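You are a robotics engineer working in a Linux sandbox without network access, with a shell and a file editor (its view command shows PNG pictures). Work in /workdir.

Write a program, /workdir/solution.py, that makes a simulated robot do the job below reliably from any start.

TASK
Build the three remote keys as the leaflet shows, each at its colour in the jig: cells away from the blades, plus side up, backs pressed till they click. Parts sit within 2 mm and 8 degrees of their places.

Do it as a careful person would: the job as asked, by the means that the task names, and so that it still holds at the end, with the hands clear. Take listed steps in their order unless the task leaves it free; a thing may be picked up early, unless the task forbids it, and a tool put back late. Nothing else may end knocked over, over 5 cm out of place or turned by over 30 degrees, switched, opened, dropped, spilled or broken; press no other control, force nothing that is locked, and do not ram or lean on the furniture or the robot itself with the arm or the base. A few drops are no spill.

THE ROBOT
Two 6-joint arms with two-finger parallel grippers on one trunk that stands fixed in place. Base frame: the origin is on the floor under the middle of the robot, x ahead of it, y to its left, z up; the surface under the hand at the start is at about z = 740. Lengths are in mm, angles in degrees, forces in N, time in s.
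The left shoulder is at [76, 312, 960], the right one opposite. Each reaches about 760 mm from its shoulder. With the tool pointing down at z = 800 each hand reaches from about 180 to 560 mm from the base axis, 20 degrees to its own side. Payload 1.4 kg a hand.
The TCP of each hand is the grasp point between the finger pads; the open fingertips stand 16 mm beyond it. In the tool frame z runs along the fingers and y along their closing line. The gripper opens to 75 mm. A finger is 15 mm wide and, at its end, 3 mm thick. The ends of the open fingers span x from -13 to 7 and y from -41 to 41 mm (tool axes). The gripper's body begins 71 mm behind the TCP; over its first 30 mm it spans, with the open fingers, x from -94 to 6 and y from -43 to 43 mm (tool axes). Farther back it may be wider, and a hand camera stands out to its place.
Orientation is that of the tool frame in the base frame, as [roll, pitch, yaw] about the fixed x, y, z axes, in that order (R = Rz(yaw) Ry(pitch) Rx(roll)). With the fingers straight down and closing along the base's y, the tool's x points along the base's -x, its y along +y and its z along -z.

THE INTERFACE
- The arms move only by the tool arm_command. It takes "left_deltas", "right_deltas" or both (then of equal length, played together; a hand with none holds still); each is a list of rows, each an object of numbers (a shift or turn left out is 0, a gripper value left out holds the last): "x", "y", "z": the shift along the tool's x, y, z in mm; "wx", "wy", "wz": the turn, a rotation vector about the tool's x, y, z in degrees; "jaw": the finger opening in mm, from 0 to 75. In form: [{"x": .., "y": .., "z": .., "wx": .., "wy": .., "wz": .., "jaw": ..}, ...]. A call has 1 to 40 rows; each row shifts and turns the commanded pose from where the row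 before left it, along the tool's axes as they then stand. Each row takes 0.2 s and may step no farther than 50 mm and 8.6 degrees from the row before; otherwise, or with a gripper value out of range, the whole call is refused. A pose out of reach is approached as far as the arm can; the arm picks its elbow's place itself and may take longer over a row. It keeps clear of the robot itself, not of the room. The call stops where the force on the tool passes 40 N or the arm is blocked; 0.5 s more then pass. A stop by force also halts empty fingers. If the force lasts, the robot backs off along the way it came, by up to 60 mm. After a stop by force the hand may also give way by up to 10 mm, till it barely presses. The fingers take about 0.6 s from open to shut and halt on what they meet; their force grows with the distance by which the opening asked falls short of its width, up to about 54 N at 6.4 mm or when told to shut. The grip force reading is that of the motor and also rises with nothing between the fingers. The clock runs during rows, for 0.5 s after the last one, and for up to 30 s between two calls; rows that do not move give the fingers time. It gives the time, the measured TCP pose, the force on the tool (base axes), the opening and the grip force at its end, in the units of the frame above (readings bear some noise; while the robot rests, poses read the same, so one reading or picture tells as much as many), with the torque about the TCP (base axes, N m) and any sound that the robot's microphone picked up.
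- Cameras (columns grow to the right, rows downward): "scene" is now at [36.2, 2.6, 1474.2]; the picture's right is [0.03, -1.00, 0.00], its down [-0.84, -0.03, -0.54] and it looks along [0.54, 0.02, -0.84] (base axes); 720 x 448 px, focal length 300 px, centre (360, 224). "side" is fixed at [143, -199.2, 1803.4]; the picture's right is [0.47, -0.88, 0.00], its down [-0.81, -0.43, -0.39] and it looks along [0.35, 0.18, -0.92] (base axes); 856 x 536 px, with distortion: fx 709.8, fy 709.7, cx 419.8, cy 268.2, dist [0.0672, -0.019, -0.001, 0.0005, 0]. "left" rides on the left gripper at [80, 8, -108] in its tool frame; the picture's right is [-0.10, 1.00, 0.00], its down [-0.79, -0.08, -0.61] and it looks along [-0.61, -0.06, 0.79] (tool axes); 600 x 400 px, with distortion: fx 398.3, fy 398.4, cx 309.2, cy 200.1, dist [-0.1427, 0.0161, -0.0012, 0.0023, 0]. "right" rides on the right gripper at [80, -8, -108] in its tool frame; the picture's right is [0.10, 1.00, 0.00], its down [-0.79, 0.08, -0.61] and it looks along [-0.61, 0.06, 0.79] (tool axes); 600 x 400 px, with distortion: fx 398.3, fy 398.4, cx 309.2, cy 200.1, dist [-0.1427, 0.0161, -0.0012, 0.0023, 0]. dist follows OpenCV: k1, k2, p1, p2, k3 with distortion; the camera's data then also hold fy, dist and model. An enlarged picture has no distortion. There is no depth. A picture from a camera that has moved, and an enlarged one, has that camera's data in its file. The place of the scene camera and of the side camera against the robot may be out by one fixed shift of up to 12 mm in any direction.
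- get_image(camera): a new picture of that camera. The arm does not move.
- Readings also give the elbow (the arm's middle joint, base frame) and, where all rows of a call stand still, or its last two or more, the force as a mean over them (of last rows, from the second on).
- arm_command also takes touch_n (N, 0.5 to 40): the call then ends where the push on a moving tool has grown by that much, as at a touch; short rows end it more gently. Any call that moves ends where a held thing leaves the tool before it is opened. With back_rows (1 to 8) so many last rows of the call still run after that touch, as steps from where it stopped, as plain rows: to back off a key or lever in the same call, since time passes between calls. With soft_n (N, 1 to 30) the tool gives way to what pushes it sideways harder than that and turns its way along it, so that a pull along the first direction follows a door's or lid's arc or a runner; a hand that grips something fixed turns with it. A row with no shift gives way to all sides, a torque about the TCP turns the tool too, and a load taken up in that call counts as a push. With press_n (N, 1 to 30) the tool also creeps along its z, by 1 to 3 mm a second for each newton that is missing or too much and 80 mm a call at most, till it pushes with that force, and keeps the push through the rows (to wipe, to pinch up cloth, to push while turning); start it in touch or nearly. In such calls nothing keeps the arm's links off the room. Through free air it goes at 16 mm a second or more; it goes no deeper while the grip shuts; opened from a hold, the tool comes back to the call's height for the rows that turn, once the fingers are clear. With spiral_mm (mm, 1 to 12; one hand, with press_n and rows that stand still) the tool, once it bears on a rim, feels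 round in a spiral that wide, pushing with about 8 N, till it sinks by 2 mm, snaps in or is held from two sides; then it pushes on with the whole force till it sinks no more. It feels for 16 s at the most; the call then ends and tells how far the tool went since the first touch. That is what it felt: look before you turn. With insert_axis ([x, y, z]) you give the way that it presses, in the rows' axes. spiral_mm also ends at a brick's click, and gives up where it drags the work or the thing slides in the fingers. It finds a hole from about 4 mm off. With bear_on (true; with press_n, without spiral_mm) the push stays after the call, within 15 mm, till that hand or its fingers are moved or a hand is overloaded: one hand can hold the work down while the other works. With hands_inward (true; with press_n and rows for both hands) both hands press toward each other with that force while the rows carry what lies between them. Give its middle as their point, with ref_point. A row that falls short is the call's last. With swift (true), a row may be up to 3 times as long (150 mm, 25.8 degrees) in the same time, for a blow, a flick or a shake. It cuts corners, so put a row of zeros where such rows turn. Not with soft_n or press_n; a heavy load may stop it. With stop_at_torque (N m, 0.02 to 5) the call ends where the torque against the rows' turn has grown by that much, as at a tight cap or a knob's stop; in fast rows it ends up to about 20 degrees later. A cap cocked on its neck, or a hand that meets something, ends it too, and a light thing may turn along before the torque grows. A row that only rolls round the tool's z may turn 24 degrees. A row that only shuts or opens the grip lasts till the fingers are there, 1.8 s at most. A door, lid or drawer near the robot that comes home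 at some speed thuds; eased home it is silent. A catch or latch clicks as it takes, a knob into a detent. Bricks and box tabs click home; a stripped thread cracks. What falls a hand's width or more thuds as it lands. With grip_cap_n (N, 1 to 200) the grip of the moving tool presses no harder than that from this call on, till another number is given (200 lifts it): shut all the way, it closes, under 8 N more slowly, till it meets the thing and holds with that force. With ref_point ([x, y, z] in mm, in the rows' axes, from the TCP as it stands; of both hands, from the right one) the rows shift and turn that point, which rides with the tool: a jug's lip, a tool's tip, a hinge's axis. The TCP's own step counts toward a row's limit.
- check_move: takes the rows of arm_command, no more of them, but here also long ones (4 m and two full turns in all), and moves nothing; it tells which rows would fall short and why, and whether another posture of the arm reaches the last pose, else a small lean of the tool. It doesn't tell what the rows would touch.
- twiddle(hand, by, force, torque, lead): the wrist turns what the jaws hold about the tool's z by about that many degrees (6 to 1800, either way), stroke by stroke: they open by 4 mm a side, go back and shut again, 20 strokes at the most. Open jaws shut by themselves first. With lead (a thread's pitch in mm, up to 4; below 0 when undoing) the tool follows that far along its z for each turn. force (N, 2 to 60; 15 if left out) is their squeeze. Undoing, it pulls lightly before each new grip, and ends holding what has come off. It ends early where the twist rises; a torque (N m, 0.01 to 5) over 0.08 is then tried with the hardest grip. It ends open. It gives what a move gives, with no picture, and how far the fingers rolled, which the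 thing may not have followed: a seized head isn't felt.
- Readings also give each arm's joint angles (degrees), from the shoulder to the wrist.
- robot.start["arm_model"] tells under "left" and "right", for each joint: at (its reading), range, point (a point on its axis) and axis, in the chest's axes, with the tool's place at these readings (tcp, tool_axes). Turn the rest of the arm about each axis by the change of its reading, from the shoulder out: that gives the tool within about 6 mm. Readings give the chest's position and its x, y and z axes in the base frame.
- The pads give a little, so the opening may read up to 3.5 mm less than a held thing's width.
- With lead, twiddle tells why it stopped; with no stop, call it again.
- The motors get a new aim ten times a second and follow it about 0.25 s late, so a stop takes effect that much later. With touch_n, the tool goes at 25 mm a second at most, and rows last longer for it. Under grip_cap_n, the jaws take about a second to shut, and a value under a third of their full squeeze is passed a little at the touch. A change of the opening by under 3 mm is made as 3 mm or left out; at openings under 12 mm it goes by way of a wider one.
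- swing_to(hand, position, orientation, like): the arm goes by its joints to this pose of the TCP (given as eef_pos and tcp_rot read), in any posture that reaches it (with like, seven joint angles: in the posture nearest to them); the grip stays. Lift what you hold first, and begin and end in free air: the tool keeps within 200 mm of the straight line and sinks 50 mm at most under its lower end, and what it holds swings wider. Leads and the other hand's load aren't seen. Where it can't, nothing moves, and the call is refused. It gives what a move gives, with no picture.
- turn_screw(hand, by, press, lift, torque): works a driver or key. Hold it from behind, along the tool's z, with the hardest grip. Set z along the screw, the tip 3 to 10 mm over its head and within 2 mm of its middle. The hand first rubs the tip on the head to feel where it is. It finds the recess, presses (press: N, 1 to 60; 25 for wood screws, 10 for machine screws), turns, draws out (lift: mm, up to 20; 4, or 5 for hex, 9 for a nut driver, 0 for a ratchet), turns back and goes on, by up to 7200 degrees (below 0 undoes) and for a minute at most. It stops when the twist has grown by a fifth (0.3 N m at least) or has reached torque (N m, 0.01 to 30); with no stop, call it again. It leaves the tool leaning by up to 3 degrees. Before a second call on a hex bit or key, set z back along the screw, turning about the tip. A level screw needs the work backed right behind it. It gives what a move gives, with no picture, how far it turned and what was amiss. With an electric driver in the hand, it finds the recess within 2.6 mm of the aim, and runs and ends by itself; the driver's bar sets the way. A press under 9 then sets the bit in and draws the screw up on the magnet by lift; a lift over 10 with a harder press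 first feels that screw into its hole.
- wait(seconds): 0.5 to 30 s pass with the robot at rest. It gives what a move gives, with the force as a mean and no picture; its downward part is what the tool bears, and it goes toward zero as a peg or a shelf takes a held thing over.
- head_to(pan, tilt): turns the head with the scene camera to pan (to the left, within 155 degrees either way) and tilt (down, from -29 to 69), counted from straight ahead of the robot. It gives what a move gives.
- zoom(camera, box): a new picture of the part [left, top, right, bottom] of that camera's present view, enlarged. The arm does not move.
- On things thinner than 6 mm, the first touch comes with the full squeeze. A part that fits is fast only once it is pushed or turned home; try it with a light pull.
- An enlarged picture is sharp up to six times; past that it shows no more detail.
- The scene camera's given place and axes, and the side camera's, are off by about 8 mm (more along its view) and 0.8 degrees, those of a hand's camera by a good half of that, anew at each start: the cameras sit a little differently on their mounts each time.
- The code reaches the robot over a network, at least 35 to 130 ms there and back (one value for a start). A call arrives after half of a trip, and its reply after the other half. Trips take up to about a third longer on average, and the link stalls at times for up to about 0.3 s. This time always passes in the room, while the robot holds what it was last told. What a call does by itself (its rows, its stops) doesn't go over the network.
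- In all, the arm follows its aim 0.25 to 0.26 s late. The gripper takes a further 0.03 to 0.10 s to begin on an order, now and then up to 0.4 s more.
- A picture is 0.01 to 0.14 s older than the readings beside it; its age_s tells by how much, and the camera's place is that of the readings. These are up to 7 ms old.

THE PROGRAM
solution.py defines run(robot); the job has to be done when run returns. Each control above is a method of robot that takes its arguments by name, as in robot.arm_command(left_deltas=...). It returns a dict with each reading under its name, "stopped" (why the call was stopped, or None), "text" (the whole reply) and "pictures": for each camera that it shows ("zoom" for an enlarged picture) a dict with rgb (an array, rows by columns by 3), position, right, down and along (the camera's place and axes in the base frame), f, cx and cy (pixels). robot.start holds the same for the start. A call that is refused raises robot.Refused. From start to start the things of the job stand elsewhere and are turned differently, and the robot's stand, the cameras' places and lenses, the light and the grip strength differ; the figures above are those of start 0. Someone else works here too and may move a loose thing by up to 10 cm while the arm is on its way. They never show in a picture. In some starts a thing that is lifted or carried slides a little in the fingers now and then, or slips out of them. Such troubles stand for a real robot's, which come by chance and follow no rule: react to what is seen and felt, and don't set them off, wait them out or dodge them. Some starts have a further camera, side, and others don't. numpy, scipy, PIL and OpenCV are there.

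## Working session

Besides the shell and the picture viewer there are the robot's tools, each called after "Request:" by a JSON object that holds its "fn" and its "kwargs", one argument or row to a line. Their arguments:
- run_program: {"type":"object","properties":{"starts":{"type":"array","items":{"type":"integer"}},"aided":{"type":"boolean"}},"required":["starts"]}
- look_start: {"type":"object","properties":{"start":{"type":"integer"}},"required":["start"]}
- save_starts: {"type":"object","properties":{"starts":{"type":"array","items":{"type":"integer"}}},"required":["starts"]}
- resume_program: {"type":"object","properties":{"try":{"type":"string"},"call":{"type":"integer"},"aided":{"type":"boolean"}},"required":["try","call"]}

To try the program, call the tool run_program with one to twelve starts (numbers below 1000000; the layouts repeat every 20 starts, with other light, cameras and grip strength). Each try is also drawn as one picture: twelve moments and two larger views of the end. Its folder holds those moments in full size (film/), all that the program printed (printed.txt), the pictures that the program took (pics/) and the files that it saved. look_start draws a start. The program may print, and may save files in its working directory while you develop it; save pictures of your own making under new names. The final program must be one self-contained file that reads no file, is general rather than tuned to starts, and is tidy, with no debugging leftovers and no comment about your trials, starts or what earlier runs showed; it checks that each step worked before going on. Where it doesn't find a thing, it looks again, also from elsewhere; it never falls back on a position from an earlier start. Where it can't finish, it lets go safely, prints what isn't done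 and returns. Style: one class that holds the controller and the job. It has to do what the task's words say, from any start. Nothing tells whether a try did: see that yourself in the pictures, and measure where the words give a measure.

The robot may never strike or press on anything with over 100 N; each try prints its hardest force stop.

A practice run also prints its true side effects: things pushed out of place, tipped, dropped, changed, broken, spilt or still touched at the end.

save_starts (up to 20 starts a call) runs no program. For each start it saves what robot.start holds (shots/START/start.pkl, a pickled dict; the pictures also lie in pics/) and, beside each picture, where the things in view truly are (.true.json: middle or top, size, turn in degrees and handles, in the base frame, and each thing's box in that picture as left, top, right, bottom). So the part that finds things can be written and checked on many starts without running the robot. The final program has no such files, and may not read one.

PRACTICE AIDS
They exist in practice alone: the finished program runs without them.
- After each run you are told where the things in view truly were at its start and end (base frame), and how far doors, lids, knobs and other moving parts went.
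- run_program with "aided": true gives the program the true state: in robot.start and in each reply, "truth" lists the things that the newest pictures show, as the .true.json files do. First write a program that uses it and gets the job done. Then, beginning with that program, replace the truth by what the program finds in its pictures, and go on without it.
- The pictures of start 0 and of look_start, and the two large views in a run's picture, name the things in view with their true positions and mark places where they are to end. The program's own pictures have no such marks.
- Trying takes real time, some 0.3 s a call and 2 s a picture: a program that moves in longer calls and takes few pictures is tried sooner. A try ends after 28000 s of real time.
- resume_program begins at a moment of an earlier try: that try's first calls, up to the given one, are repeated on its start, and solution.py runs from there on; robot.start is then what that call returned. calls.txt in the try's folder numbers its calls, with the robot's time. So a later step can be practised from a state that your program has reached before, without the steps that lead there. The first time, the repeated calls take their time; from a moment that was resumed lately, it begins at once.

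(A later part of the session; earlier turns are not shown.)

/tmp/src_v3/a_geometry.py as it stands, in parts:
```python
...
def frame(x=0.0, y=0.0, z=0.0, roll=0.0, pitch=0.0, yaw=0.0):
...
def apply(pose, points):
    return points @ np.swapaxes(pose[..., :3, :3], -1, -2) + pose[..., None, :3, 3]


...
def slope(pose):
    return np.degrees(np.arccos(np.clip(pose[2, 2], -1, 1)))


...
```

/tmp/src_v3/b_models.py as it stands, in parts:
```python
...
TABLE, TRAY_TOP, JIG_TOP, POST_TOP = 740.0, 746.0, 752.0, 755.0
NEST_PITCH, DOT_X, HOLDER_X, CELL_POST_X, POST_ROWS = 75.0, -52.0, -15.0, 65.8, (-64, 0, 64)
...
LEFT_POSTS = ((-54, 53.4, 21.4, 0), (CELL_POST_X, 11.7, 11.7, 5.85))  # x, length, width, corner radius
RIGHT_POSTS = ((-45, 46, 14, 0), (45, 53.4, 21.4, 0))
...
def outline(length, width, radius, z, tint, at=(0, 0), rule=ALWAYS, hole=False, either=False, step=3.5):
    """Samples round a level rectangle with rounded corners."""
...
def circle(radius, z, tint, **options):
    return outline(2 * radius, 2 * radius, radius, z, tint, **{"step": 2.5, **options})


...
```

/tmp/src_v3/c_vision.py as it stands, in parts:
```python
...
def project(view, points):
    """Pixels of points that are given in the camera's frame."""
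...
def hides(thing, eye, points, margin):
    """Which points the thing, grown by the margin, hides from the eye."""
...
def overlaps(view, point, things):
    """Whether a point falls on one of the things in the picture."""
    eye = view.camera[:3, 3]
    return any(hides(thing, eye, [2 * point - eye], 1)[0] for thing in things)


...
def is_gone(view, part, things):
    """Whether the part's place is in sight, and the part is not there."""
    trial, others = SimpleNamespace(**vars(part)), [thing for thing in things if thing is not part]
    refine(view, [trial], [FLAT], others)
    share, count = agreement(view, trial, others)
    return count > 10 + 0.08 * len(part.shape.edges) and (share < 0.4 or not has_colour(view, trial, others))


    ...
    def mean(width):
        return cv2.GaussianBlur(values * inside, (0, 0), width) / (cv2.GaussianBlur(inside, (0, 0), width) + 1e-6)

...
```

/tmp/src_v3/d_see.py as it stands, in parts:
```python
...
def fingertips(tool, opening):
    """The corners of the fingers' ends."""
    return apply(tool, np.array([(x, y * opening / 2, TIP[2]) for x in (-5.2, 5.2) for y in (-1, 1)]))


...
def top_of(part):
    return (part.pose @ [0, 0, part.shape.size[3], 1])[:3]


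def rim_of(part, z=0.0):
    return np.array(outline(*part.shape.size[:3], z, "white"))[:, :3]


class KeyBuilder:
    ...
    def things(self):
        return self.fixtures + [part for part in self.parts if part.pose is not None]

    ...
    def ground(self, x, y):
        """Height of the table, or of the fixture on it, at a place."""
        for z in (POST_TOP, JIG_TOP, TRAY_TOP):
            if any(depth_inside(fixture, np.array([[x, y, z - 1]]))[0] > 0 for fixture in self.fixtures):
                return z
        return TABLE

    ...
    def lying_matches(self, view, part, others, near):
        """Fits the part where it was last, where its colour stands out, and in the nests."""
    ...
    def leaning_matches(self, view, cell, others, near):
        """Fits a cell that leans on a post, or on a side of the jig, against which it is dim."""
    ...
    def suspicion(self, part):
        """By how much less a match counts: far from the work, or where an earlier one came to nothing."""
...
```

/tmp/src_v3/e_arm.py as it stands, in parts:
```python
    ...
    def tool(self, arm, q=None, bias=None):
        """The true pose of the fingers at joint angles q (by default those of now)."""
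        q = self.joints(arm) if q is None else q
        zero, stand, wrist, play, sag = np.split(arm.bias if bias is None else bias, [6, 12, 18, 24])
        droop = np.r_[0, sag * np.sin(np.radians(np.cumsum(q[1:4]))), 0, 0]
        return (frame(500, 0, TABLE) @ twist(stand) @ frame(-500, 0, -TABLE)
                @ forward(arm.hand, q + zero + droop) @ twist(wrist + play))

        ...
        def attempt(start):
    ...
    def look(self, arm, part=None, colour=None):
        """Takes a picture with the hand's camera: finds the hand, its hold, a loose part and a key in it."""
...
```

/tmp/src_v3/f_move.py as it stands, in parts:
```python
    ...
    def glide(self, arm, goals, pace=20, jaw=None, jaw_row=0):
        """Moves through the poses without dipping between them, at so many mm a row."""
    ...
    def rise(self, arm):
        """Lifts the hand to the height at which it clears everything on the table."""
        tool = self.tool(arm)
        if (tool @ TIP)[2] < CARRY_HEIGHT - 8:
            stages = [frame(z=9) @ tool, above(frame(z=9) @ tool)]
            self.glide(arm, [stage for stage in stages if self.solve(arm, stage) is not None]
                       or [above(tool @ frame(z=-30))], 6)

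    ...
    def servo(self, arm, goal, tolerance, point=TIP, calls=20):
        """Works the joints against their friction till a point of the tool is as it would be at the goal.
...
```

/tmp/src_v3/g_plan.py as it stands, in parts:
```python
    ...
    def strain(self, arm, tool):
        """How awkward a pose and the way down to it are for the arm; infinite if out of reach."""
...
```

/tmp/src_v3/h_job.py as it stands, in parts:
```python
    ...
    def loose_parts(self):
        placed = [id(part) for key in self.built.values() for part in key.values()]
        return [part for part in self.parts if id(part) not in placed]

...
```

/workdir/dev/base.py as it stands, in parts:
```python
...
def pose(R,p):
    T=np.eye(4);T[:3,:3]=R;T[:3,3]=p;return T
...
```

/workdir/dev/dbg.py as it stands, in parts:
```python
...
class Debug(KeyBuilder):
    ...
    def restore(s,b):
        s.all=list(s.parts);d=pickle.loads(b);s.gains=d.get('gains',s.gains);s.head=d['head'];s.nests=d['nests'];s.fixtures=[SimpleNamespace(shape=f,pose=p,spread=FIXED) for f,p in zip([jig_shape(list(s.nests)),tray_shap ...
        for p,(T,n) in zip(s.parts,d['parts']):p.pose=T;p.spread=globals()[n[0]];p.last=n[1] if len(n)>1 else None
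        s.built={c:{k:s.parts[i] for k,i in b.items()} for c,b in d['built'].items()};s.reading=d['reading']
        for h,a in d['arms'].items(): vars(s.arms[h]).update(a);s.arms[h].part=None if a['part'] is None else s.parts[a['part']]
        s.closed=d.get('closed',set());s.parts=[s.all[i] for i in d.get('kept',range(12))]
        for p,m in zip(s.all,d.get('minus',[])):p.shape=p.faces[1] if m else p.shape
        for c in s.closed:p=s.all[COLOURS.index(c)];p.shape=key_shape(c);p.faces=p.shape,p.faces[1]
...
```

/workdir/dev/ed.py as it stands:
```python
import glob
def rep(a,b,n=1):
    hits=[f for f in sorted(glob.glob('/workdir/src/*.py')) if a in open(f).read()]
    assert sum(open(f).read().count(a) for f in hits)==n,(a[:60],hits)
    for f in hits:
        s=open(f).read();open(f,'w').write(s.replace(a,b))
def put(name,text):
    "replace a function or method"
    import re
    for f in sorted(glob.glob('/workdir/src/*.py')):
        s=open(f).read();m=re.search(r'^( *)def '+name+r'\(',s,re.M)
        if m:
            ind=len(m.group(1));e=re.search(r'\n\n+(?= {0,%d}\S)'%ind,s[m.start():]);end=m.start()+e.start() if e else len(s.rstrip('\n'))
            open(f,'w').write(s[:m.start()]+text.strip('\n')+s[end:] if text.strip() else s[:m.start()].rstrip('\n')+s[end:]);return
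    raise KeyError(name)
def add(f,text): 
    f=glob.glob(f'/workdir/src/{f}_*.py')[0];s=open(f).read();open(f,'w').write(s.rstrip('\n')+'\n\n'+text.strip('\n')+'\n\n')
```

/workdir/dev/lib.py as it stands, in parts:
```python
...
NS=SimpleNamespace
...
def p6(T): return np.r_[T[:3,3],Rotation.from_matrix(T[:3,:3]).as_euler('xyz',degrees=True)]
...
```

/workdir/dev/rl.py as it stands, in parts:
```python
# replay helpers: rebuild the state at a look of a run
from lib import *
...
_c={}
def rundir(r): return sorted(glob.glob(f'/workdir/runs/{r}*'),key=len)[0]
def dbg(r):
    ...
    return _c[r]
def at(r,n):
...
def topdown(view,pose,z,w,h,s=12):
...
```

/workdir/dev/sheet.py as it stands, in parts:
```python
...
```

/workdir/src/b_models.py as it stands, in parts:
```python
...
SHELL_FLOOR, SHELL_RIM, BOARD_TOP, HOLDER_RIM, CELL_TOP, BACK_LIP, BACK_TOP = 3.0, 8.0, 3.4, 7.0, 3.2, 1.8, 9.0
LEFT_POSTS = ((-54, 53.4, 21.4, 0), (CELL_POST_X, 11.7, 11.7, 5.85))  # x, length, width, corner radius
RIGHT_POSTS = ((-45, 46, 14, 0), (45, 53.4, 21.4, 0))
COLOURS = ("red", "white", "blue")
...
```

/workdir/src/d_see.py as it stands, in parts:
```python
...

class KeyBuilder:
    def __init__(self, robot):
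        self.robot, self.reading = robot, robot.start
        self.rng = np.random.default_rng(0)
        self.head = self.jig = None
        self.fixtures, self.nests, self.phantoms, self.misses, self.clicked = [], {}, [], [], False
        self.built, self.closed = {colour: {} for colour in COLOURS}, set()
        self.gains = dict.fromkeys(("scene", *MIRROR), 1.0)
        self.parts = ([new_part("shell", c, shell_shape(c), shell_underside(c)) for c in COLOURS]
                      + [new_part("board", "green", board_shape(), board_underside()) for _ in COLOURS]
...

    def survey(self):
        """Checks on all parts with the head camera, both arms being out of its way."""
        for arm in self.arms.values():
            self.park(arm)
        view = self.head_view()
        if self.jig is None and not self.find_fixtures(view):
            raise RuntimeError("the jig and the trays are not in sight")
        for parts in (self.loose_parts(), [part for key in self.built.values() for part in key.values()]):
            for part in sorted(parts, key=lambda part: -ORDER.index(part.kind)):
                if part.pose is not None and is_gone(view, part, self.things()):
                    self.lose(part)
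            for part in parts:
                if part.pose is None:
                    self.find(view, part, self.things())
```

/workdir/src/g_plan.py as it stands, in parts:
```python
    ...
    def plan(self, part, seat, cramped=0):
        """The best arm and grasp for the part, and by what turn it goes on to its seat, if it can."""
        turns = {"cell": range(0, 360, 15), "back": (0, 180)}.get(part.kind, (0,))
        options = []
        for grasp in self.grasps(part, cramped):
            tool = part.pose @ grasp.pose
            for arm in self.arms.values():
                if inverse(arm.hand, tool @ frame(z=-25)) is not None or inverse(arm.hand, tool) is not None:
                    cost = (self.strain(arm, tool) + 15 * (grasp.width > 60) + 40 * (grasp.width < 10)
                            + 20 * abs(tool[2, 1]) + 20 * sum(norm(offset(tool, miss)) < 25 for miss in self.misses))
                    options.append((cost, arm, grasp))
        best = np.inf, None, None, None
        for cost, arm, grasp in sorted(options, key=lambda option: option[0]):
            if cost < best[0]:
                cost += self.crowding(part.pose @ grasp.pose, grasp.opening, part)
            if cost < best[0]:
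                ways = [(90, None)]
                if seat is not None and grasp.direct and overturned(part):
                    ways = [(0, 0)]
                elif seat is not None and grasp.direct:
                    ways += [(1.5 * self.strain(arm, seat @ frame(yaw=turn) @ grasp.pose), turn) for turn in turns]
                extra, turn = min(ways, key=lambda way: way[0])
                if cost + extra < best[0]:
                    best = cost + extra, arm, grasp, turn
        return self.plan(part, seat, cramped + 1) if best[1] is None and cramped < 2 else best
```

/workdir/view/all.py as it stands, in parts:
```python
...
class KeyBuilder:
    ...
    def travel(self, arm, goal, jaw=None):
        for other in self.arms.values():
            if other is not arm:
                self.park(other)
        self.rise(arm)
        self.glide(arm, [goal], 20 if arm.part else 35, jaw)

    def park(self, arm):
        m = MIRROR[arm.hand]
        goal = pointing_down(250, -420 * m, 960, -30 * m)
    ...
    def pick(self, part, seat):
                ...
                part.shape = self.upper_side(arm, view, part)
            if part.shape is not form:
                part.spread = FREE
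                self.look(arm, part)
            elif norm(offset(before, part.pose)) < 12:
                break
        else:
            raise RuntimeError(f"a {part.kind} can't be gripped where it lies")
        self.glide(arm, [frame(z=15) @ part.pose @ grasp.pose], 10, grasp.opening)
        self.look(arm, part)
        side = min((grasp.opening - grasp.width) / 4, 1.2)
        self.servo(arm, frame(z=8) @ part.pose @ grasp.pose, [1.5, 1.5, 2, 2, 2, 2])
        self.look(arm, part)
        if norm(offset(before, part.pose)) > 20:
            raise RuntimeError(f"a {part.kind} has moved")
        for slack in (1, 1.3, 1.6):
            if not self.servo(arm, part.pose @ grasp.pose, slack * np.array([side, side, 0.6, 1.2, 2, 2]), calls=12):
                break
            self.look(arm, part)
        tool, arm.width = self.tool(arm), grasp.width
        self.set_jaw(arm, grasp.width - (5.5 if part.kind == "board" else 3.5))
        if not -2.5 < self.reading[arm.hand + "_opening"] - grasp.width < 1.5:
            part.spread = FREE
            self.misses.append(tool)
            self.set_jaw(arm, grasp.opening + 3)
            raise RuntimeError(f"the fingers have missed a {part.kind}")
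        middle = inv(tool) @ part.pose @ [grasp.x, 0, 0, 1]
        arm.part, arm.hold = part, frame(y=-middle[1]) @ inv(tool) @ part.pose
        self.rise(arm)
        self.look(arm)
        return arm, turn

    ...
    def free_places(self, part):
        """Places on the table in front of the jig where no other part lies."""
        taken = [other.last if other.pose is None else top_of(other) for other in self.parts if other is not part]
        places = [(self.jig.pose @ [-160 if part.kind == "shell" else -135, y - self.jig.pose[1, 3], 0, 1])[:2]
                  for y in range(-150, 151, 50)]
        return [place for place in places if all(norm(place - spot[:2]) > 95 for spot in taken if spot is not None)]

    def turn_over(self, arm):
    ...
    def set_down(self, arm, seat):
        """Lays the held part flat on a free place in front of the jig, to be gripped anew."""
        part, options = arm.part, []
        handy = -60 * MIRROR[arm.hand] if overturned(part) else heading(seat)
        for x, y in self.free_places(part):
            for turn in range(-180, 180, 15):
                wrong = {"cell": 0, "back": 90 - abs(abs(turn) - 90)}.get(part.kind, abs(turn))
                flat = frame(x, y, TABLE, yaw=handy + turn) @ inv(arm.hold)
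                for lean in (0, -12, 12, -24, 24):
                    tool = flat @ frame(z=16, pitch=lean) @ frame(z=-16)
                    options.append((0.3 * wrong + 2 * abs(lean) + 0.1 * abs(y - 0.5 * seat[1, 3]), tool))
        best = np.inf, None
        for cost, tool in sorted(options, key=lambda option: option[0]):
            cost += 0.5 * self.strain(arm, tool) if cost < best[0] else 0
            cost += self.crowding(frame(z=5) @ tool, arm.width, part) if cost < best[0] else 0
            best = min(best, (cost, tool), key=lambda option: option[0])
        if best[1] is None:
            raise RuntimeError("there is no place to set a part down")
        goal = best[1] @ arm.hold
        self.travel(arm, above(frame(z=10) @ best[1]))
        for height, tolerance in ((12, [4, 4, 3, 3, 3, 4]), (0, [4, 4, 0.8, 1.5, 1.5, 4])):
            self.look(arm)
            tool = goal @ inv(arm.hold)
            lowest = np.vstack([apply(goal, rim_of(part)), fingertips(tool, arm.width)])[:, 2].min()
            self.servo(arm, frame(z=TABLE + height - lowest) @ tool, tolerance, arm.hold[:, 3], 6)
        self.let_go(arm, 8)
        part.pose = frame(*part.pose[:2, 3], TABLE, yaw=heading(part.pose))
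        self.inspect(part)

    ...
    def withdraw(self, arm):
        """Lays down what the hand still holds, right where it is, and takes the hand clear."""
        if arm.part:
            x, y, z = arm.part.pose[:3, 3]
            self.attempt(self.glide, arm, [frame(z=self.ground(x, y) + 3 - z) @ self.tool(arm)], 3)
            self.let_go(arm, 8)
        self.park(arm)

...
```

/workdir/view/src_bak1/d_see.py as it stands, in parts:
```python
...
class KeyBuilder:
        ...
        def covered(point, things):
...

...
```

View /workdir/view/a.png

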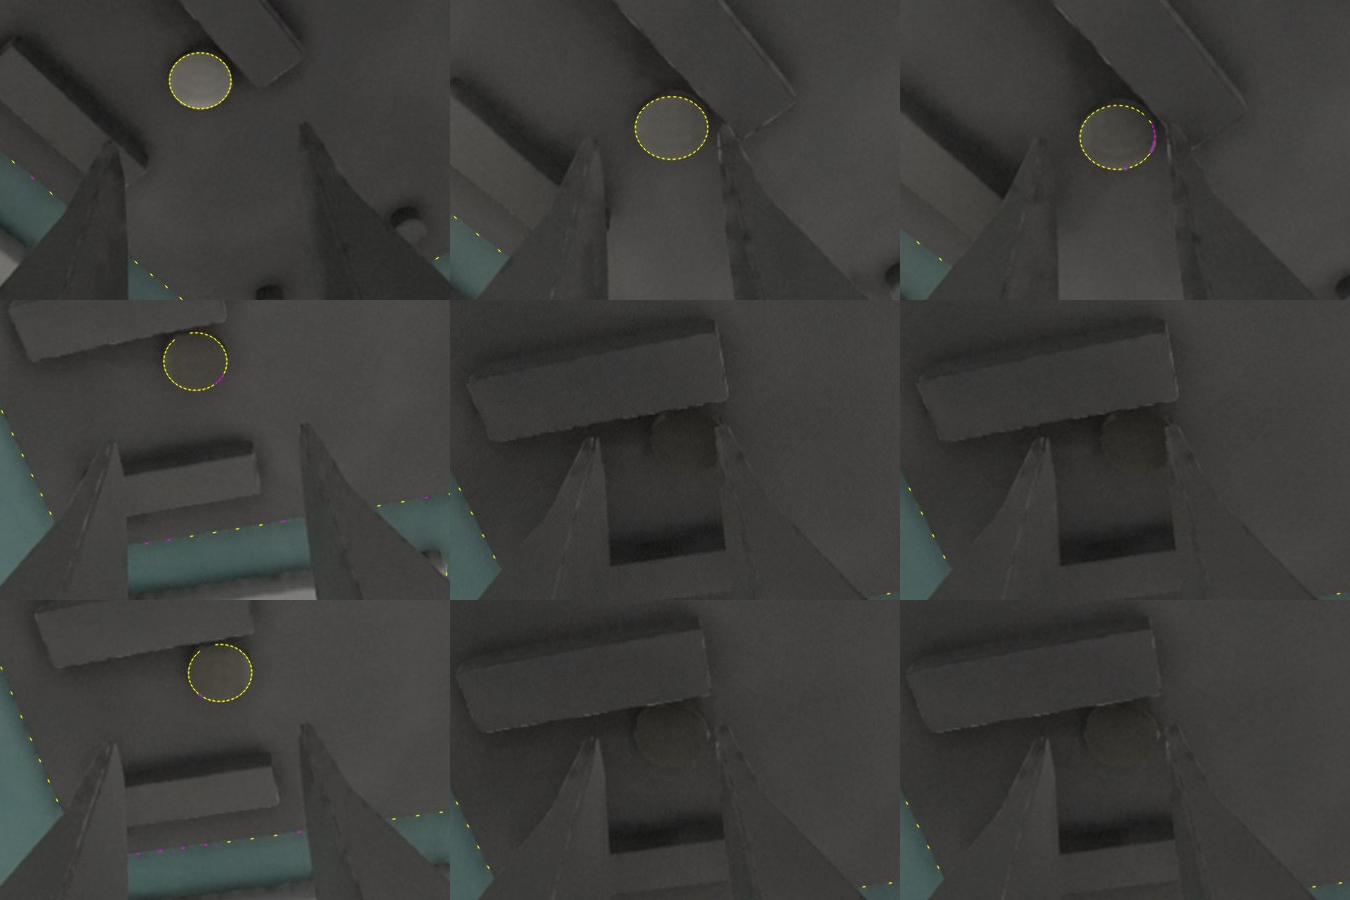

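```bash
cd /workdir/dev && export OMP_NUM_THREADS=1 && cat lib.py | head -20 && cat > q3.py <<'E'
from rl import *
ims=[]
for r,n in (('056_start154',470),('056_start154',524),('056_start154',583),('056_start154',864)):
    k,arm,pic,parts=at(r,n);v=k.look(arm);T=k.fixtures[1].pose
    im=cv2.resize((255*(pic['rgb'][:,:,::-1]/255.)**.5).astype(np.uint8),None,fx=1.5,fy=1.5,interpolation=cv2.INTER_CUBIC)
    for x,l,w,rad in LEFT_POSTS:
        for y in POST_ROWS:
            for z in (0,9):
                P=np.array(outline(l,w,rad,z,'white',(x,y),step=2))[:,:3]
                for u in project(v,apply(inv(v.camera)@T,P)): cv2.circle(im,tuple(((u+.5)*1.5).astype(int)),1,(0,255,255) if z else (255,0,255),-1)
    print(p6(T),p6(inv(T)@parts[0].pose),p6(inv(T)@k.tool(arm)@frame(z=16)),k.reading['left_opening']);ims.append(im)
cv2.imwrite('../view/a.png',np.vstack([np.hstack(ims[:2]),np.hstack(ims[2:])]))
E
python3 q3.py
```

```text
import sys,glob,pickle,time,json
sys.path.insert(0,'/workdir/dev')
from sheet import sheet,gam
_s=''.join(open(_f).read() for _f in sorted(glob.glob('/workdir/src/[a-y]_*.py')));open('/workdir/view/all.py','w').write(_s);exec(compile(_s,'/workdir/view/all.py','exec'))
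np.set_printoptions(precision=2,suppress=True,linewidth=170)
NS=SimpleNamespace
def load(n,f='log.pkl'): return pickle.load(open(sorted(glob.glob(f'/workdir/runs/{n}*/{f}'),key=len)[0],'rb'))
def overlay(view,things,others=None,sc=1,box=None,g=.7):
    im=gam(np.clip(view.image[:,:,::-1],0,255),g);o=np.zeros(2)
    if box is not None:
        box=[int(max(b,0)) for b in box];im=im[box[1]:box[3],box[0]:box[2]];o=np.array(box[:2])
    im=cv2.resize(im,None,fx=sc,fy=sc,interpolation=cv2.INTER_CUBIC)
    for t in things:
        e=seen_edges(view,t,things if others is None else others)
        if not len(e):continue
        u,n=project_edges(view,inv(view.camera)@t.pose,e);gp,s=edge_gaps(view,u,n,e,2)
        for a,b,k in zip((u-o+.5)*sc-.5,n,(abs(gp)<.8)&(s>3)):
            d=b[::-1]*[1,-1]*(1+sc*.7);cv2.line(im,tuple(((a-d)*16).astype(int)),tuple(((a+d)*16).astype(int)),(0,255,255) if k else (255,0,255),1,cv2.LINE_AA,4)
    return im
def around(view,t,r,sc,things=None,others=None):
[517.75 231.74 746.     0.     0.    -1.22] [-27.07 -22.03   0.    -0.    -0.    85.78] [-27.66 -17.99  48.39 179.94  -0.36 146.26] 44.4
[517.75 231.74 746.     0.     0.    -1.22] [-27.03 -22.1    0.    -0.     0.    85.78] [ -28.52  -23.79    9.42 -179.66   -0.22  145.97] 29.3
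[517.75 231.74 746.     0.     0.    -1.22] [-27.02 -22.28   0.    -0.     0.    85.78] [-26.94 -21.84   9.18 179.54  -0.38 115.9 ] 29.0
[517.75 231.74 746.     0.     0.    -1.22] [-27.07 -22.01   0.    -0.    -0.    44.08] [-24.04 -25.48  47.42 179.48   1.05  84.36] 44.6
```

View /workdir/view/a.png

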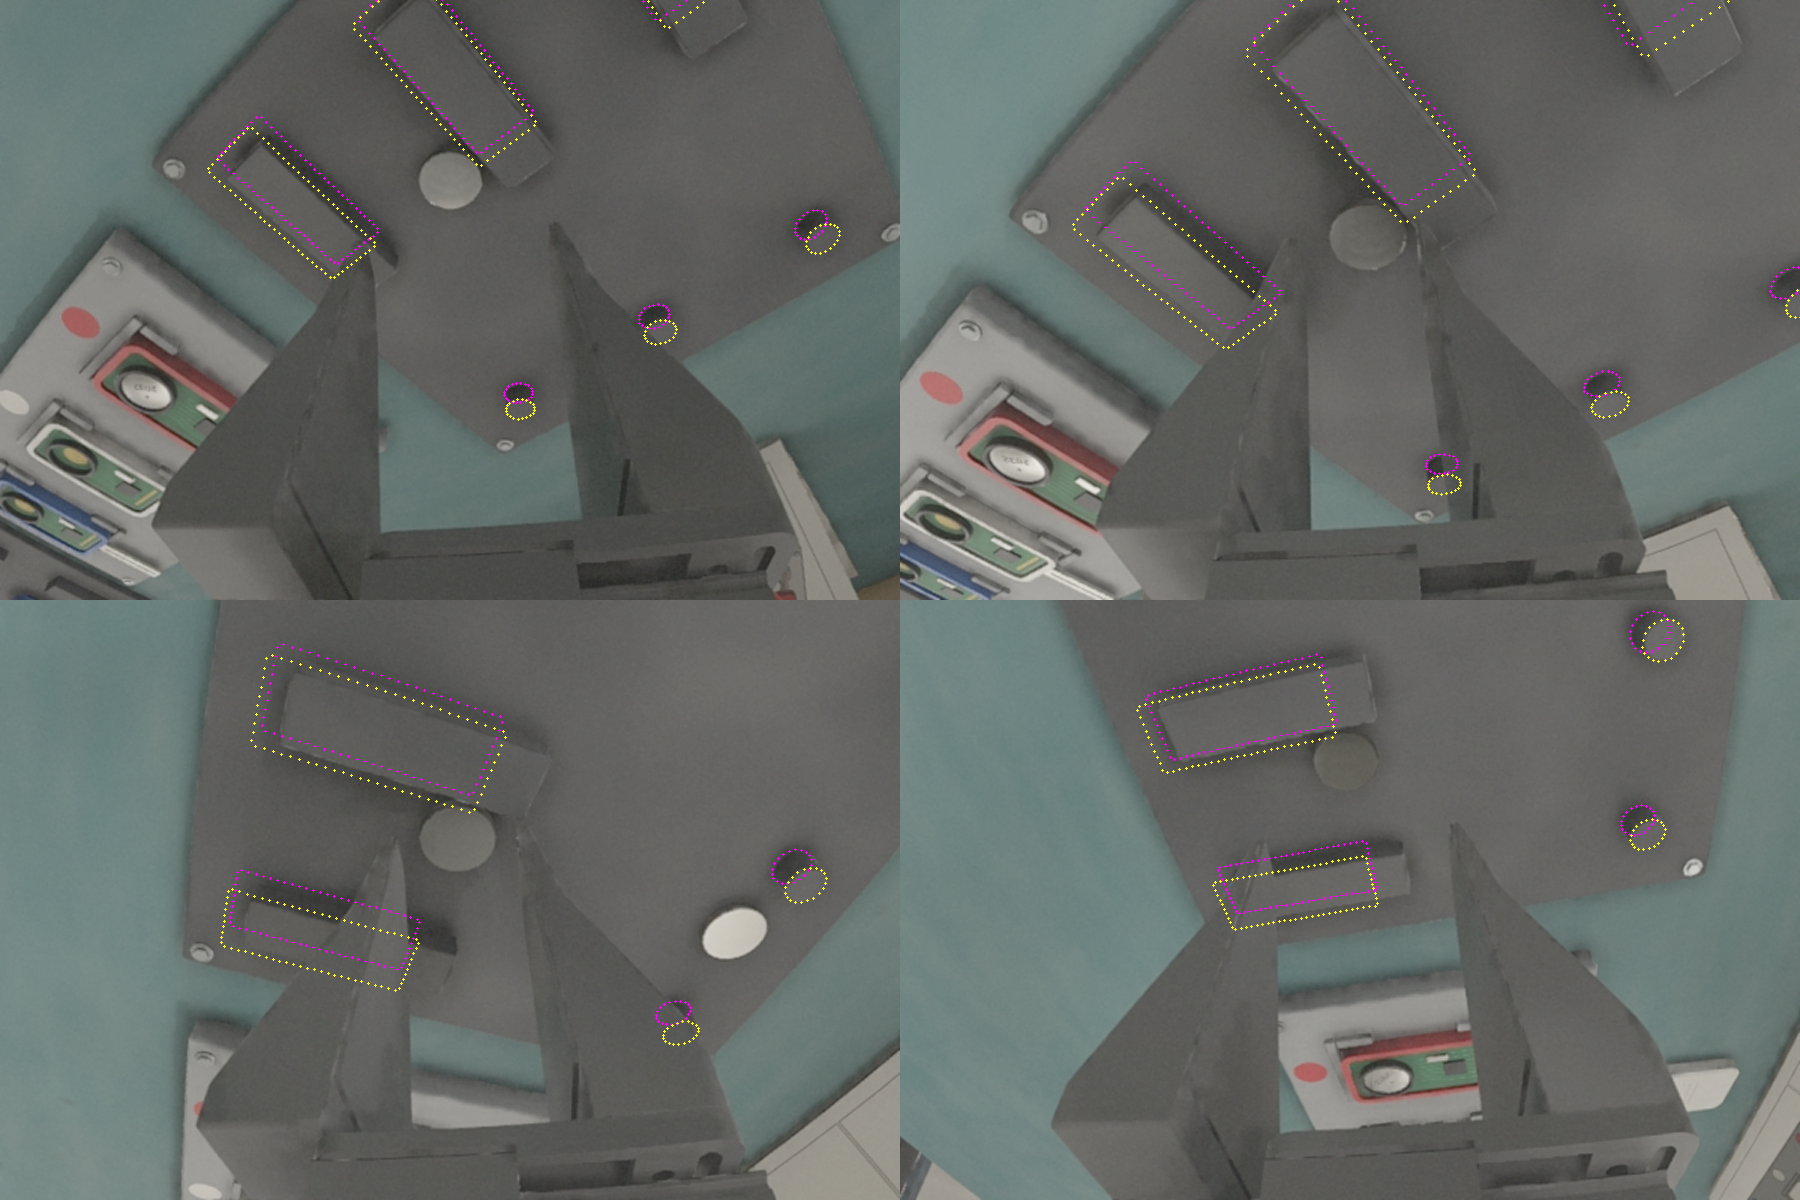

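```bash
cd /workdir/dev && export OMP_NUM_THREADS=1 && sed -n 1,12p q2.py && cat > q3.py <<'E'
from rl import *
ims=[]
for fi,posts in ((1,LEFT_POSTS),(2,RIGHT_POSTS)):
    acc=0
    for r in ('056_start152','056_start153','056_start140','056_start144','049_start141','049_start143','049_start147','049_start148'):
        H=dbg(r)['heads'];n=max(H);h=H[n];v=NS(**h['view'],image=cv2.imread(f'{rundir(r)}/h{n:04d}.png')[:,:,::-1].astype(np.float32),gradients={})
        T=pickle.loads(h['state'])['fix'][fi];im=topdown(v,T,9,90,90,5).mean(2);acc=acc+im/np.median(im)
    im=cv2.cvtColor(np.clip((acc/8-.6)*400,0,255).astype(np.uint8),cv2.COLOR_GRAY2BGR)
    for x,l,w,rad in posts:
        for y in POST_ROWS:
            for p in np.array(outline(l,w,rad,0,'white',(x,y),step=2))[:,:2]: cv2.circle(im,(int((p[0]+90)*5),int((90-p[1])*5)),1,(0,255,255),-1)
    ims.append(im)
cv2.imwrite('../view/a.png',np.hstack(ims))
E
python3 q3.py
```

```text
from rl import *
def hview(r,h):
    H=dbg(r)['heads'][h];return NS(**H['view'],gradients={},image=np.float32(cv2.imread(f'{rundir(r)}/h{h:04d}.png')[:,:,::-1]))
for r,i,name in (('052_start153',3,'circuit board'),('051_start151',3,'circuit board'),('052_start155',6,'key back'),('052_start156',8,'key back'),('051_start152',7,'key back'),('052_start156',0,'key shell'),('052_start155',2,'key shell'),('052_start153',1,'key shell'),('052_start157',0,'key shell')):
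    d=dbg(r);hs=sorted(d['heads']);h=hs[-1] if name=='key shell' else hs[1] if i==3 else hs[-2]
    for n in [n for n in sorted(d['looks']) if n<h][-3:]+[None]:
        if n: k,arm,pic,_=at(r,n);v=k.look(arm);ot=v.others
        else: v=hview(r,h);ot=k.things()
        p=k.all[i];p.pose=None;ot=[o for o in ot if o is not p]
        s=k.find(v,p,ot);o=[]
        if p.pose is not None:
          for f in p.faces+((shell_shape(p.tint),shell_underside(p.tint)) if p.kind=='back' else ()):
```

View /workdir/view/a.png

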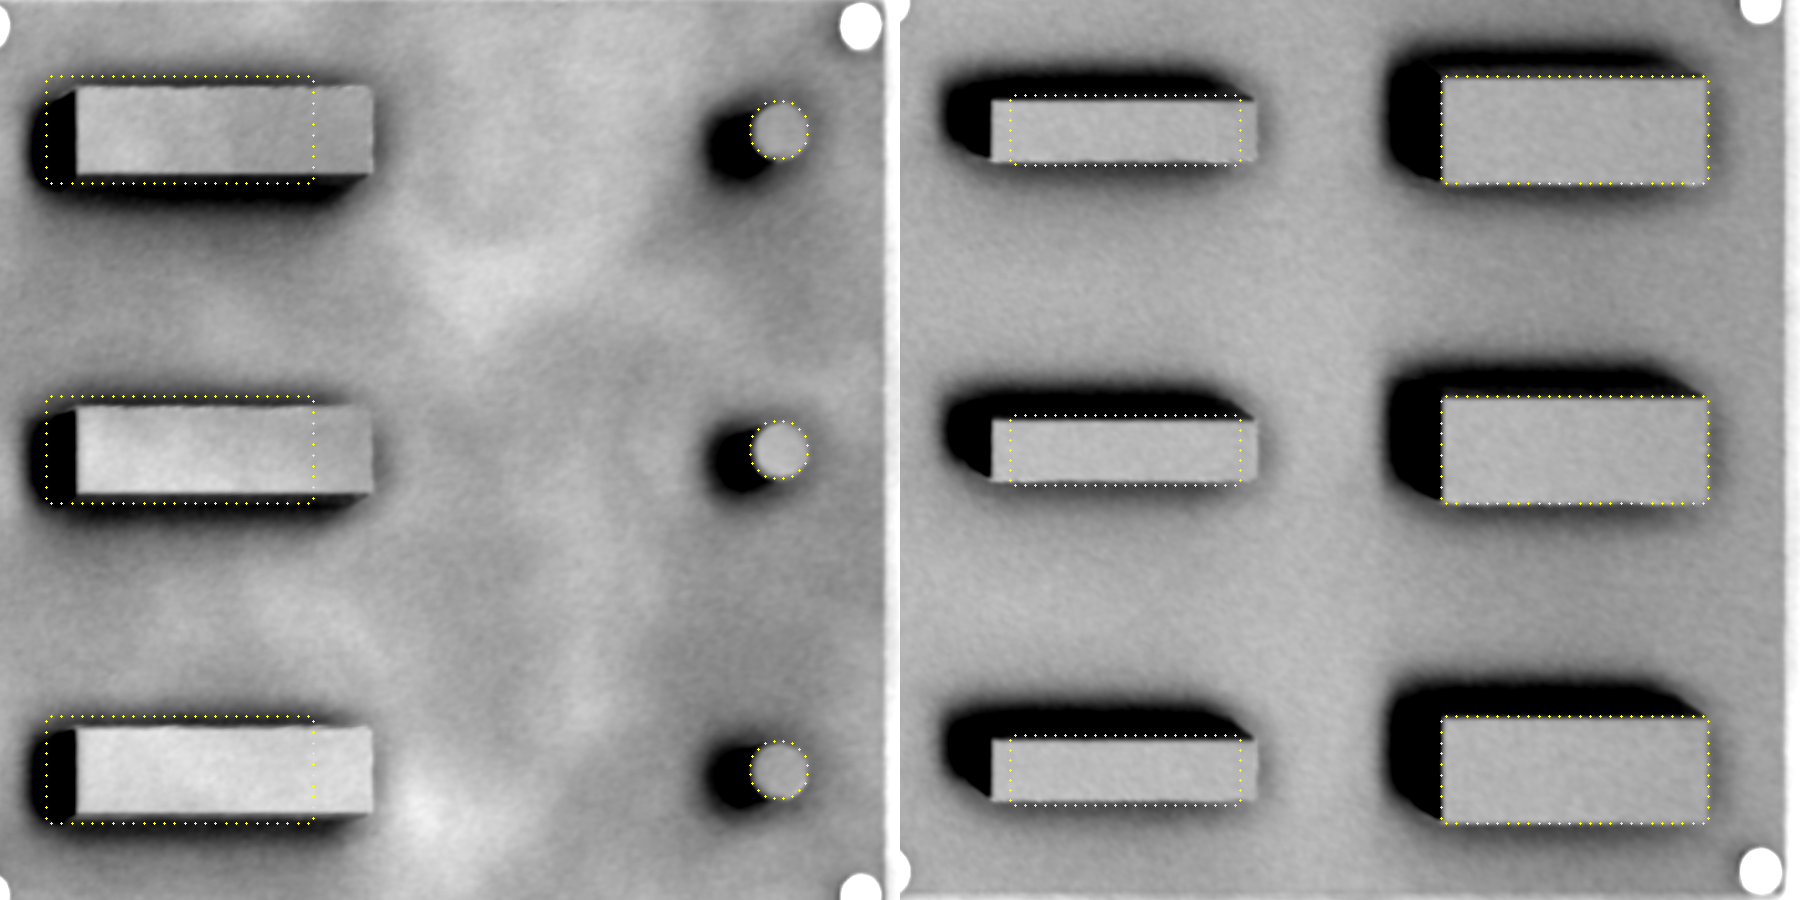

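```bash
cd /workdir/dev && export OMP_NUM_THREADS=1 && python3 - <<'E'
from ed import *
rep('LEFT_POSTS = ((-54, 53.4, 21.4, 0),','LEFT_POSTS = ((-45, 59.6, 19, 0),')
rep('RIGHT_POSTS = ((-45, 46, 14, 0),','RIGHT_POSTS = ((-45, 53.4, 14, 0),')
# a grasp counts as a miss till the part is seen in the lifted hand
rep('''        self.glide(arm, [frame(z=15) @ part.pose @ grasp.pose], 10, grasp.opening)
''','''        self.misses.append(part.pose @ grasp.pose)  # a grasp counts as a miss till the part is lifted
        self.glide(arm, [frame(z=15) @ part.pose @ grasp.pose], 10, grasp.opening)
''')
rep('''            self.misses.append(tool)
''','')
rep('''        self.rise(arm)
        self.look(arm)
        return arm, turn
''','''        self.rise(arm)
        self.look(arm)
        self.misses.pop()
        return arm, turn
''')
rep('for lean in (0, -12, 12, -24, 24):','for lean in range(-48, 49, 12):')
rep('''                    ways += [(1.5 * self.strain(arm, seat @ frame(yaw=turn) @ grasp.pose), turn) for turn in turns]
''','''                    ways += [(1.5 * self.strain(arm, seat @ frame(yaw=turn) @ grasp.pose), turn) for turn in turns]
''')
rep('''                elif seat is not None and grasp.direct:
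''','''                elif seat is not None and grasp.direct and 180 - slope(grasp.pose) < 48:
''')
rep('''                if part.pose is not None and is_gone(view, part, self.things()):
''','''                if part.pose is not None and not self.covered(view, part) and is_gone(view, part, self.things()):
''')
rep('''    def survey(self):
''','''    def covered(self, view, part):
        backs = [other for other in self.parts if other.kind == "back" and other.pose is not None]
        return part.kind != "back" and overlaps(view, top_of(part), backs)

    def survey(self):
''')
rep('''            lowest = np.vstack([apply(goal, rim_of(part)), fingertips(tool, arm.width)])[:, 2].min()
            self.servo(arm, frame(z=TABLE + height - lowest) @ tool, tolerance, arm.hold[:, 3], 6)
''','''            self.servo(arm, frame(z=TABLE + height - lowest(arm, tool)) @ tool, tolerance, arm.hold[:, 3], 6)
''')
rep('''            x, y, z = arm.part.pose[:3, 3]
            self.attempt(self.glide, arm, [frame(z=self.ground(x, y) + 3 - z) @ self.tool(arm)], 3)
''','''            drop = lowest(arm, self.tool(arm)) - self.ground(*arm.part.pose[:2, 3]) - 3
            self.attempt(self.glide, arm, [frame(z=-drop) @ self.tool(arm)], 3)
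''')
rep('''class KeyBuilder:
''','''def lowest(arm, tool):
    """Height of the lowest point of the fingers and of the part that they hold."""
    return np.vstack([apply(tool @ arm.hold, rim_of(arm.part)), fingertips(tool, arm.width)])[:, 2].min()


class KeyBuilder:
''')
rep('''        return [place for place in places if all(norm(place - spot[:2]) > 95 for spot in taken if spot is not None)]
''','''        rooms = [min([95] + [norm(place - spot[:2]) for spot in taken if spot is not None]) for place in places]
        return [place for place, room in zip(places, rooms) if room == max(rooms)]
''')
E
cat > q3.py <<'E'
from rl import *
d=dbg('056_start151')
for n,r,aim in d['calls']:
    if n>=1299: print(n,r['left_eef_pos'],r['left_ft_force'],r['left_opening'],r['stopped'])
print('--- 140')
d=dbg('056_start140')
for n,h in d['heads'].items():
    if 400<n<1000: print(n,[(t['centre'],t['tilt']) for t in h['truth'] if 'cell' in t['name']])
print(p6(pickle.loads(h['state'])['fix'][0]))
E
python3 q3.py; cd ..; dev/lg 056_start140 764 1030 "cell [0-9L]" | cut -c1-120
```

```text
1299 [546.3, 178.9, 806.2] [7.4, -2.3, -1.7] 18.7 None
1301 [542.1, 179.9, 770.5] [2.4, -1.9, 7.0] 18.7 None
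1302 [540.3, 179.7, 763.1] [0.4, -0.1, 1.8] 28.6 stopped in row 2 (left hand): the force on the tool passed its limit at 40 N (the readings are from after the stop); the commanded pose is now the measured one
1303 [534.3, 180.3, 794.4] [4.8, -1.2, -2.0] 28.6 None
1304 [534.3, 180.3, 794.2] [4.7, -1.3, -1.5] 28.6 None
1305 [534.1, 180.7, 793.5] [-2.6, 1.6, 0.4] 28.6 None
--- 140
404 [([533.0, 247.0, 748.0], 0), ([546.0, 201.0, 757.0], 0), ([547.0, 138.0, 757.0], 0)]
431 [([464.0, 93.0, 745.0], 157), ([546.0, 201.0, 757.0], 0), ([547.0, 138.0, 757.0], 0)]
465 [([464.0, 93.0, 745.0], 157), ([548.0, 200.0, 757.0], 0), ([547.0, 138.0, 757.0], 0)]
584 []
812 [([464.0, 93.0, 745.0], 157), ([457.0, 23.0, 760.0], 0), ([462.0, -51.0, 760.0], 0)]
859 [([464.0, 93.0, 745.0], 157), ([457.0, 23.0, 760.0], 0), ([462.0, -51.0, 760.0], 0)]
908 [([464.0, 93.0, 745.0], 157), ([457.0, 23.0, 760.0], 0), ([462.0, -51.0, 760.0], 0)]
959 [([464.0, 93.0, 745.0], 157), ([457.0, 23.0, 760.0], 0), ([462.0, -51.0, 760.0], 0)]
998 [([464.0, 93.0, 745.0], 157), ([457.0, 23.0, 760.0], 0), ([462.0, -51.0, 760.0], 0)]
[487.76 -54.95 752.     0.     0.     4.92]
780 look r cam 0.79/678/1 jump 1.2 0.4 cell LOST
794 look r cam 0.81/666/1 jump 0.8 0.5 cell LOST
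802 look r cam 0.78/619/1 jump 1.2 0.4 cell LOST
827 look r cam 0.84/770/1 jump 0.3 0.1 cell LOST
840 look l cam 0.89/421/1 jump 0.6 0.2 cell LOST
867 look l cam 0.77/407/1 jump 0.8 0.3 cell LOST
872 look r cam 0.81/698/1 jump 1.9 0.4 cell LOST
887 look l cam 0.80/450/1 jump 1.4 0.4 cell LOST
916 look l cam 0.90/456/1 jump 0.2 0.1 cell LOST
925 look r cam 0.81/707/1 jump 1.2 0.2 cell LOST
938 look l cam 0.86/587/1 jump 1.3 0.2 cell LOST
949 look r cam 0.85/873/1 jump 0.7 0.1 cell LOST
1006 look l cam 0.92/440/1 jump 0.4 0 cell 0.94 [474.4 89.6 743.9 4.0 -25.6 93.0]
1008 look l cam 0.90/409/1 jump 0.4 0.1 cell 0.88 [474.5 89.8 743.6 5.1 -25.4 93.0]
1010 look l cam 0.81/606/1 jump 1.8 0.4 cell 0.78 [474.5 89.6 743.4 3.5 -24.6 93.1]
1012 look l cam 0.81/557/1 jump 0.1 0 cell 0.94 [474.4 89.2 742.9 1.1 -22.6 93.2]-
1014 look l cam 0.83/561/1 jump 0.6 0.2 cell 0.97 [474.5 89.2 743.0 1.0 -22.5 93.2]-
1017 look l cam 0.79/203/1 jump 0.7 0.2 cell 0.90 [474.4 89.0 742.9 1.0 -22.6 93.2]-
1023 look l cam 0.80/203/1 jump 1.4 0.2 cell 0.89 [474.4 89.1 742.9 1.0 -22.6 93.2]-
1026 look l cam 0.77/176/1 jump 1.0 0.1 cell 0.89 [474.4 88.9 742.9 1.0 -22.6 93.2]-
```

```bash
cd /workdir/dev && export OMP_NUM_THREADS=1 && cat >> rl.py <<'E'
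def hview(r,h):
    H=dbg(r)['heads'][h];return NS(**H['view'],gradients={},image=np.float32(cv2.imread(f'{rundir(r)}/h{h:04d}.png')[:,:,::-1]))
def hat(r,h):
    st=dbg(r)['heads'][h]['state'];k=KeyBuilder(NS(start=pickle.loads(st)['reading']));Debug.restore(k,st);return k,hview(r,h)
def crop(v,p,w=60,s=3):
    u=project(v,apply(inv(v.camera),np.array([p],float)))[0];return cv2.resize(cv2.getRectSubPix(v.image[:,:,::-1].clip(0,255).astype(np.uint8),(2*w,2*w),tuple(map(float,u))),None,fx=s,fy=s,interpolation=cv2.INTER_CUBIC)
E
cat > q3.py <<'E'
from rl import *
ims=[]
for r,h,P,ns in (('056_start140',812,[474.5,90.4,746],range(764,802)),('056_start157',644,[553,80,762],range(705,746))):
    k,v=hat(r,h);ims.append(crop(v,P));p=[p for p in k.loose_parts() if p.kind=='cell'][0];print(p.last,p.pose is None);p.pose=None
    for s,t in chain(k.lying_matches(v,p,k.things(),lambda s:norm(s-P)<25),k.leaning_matches(v,p,k.things(),lambda s:norm(s-P)<25)): print('%.2f'%s,p6(t.pose),k.suspicion(t))
    c=0
    for n in ns:
        if n in dbg(r)['looks'] and c<4:
            k,arm,pic,_=at(r,n);v=k.look(arm);u=project(v,apply(inv(v.camera),np.array([P],float)))[0]
            if (u>30).all() and (u<v.size-30).all() and not hides(v.others[-1],v.camera[:3,3],np.array([P],float),0)[0]:
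                ims.append(crop(v,P));c+=1;p=[p for p in k.loose_parts() if p.kind=='cell'][0];p.pose=None
                for s,t in k.lying_matches(v,p,[o for o in v.others if o is not p],lambda s:norm(s-P)<25): print(n,'%.2f'%s,p6(t.pose),k.suspicion(t))
    ims+=[0*ims[0]]*(4-c)
cv2.imwrite('../view/a.png',np.vstack([np.hstack(ims[:5]),np.hstack(ims[5:])]))
E
python3 q3.py
```

```text
[558.49 196.03 760.  ] True
0.54 [470.52  88.95 750.28  24.28  -0.25  14.67] 0.1
767 0.38 [473.82  91.83 747.32  24.67  -9.29  25.43] 0.1
771 0.63 [ 471.67   78.09  740.     -0.      0.   -114.82] 0.1
773 0.43 [473.4   93.29 748.57  20.97  15.4  -27.11] 0.1
783 0.48 [474.49  90.6  745.39  24.16  -8.93  27.43] 0.1Traceback (most recent call last):
  File "/workdir/dev/q3.py", line 4, in <module>
    k,v=hat(r,h);ims.append(crop(v,P));p=[p for p in k.loose_parts() if p.kind=='cell'][0];print(p.last,p.pose is None);p.pose=None
        ~~~^^^^^
  File "/workdir/dev/rl.py", line 19, in hat
    st=dbg(r)['heads'][h]['state'];k=KeyBuilder(NS(start=pickle.loads(st)['reading']));Debug.restore(k,st);return k,hview(r,h)
       ~~~~~~~~~~~~~~~^^^
KeyError: 644
```

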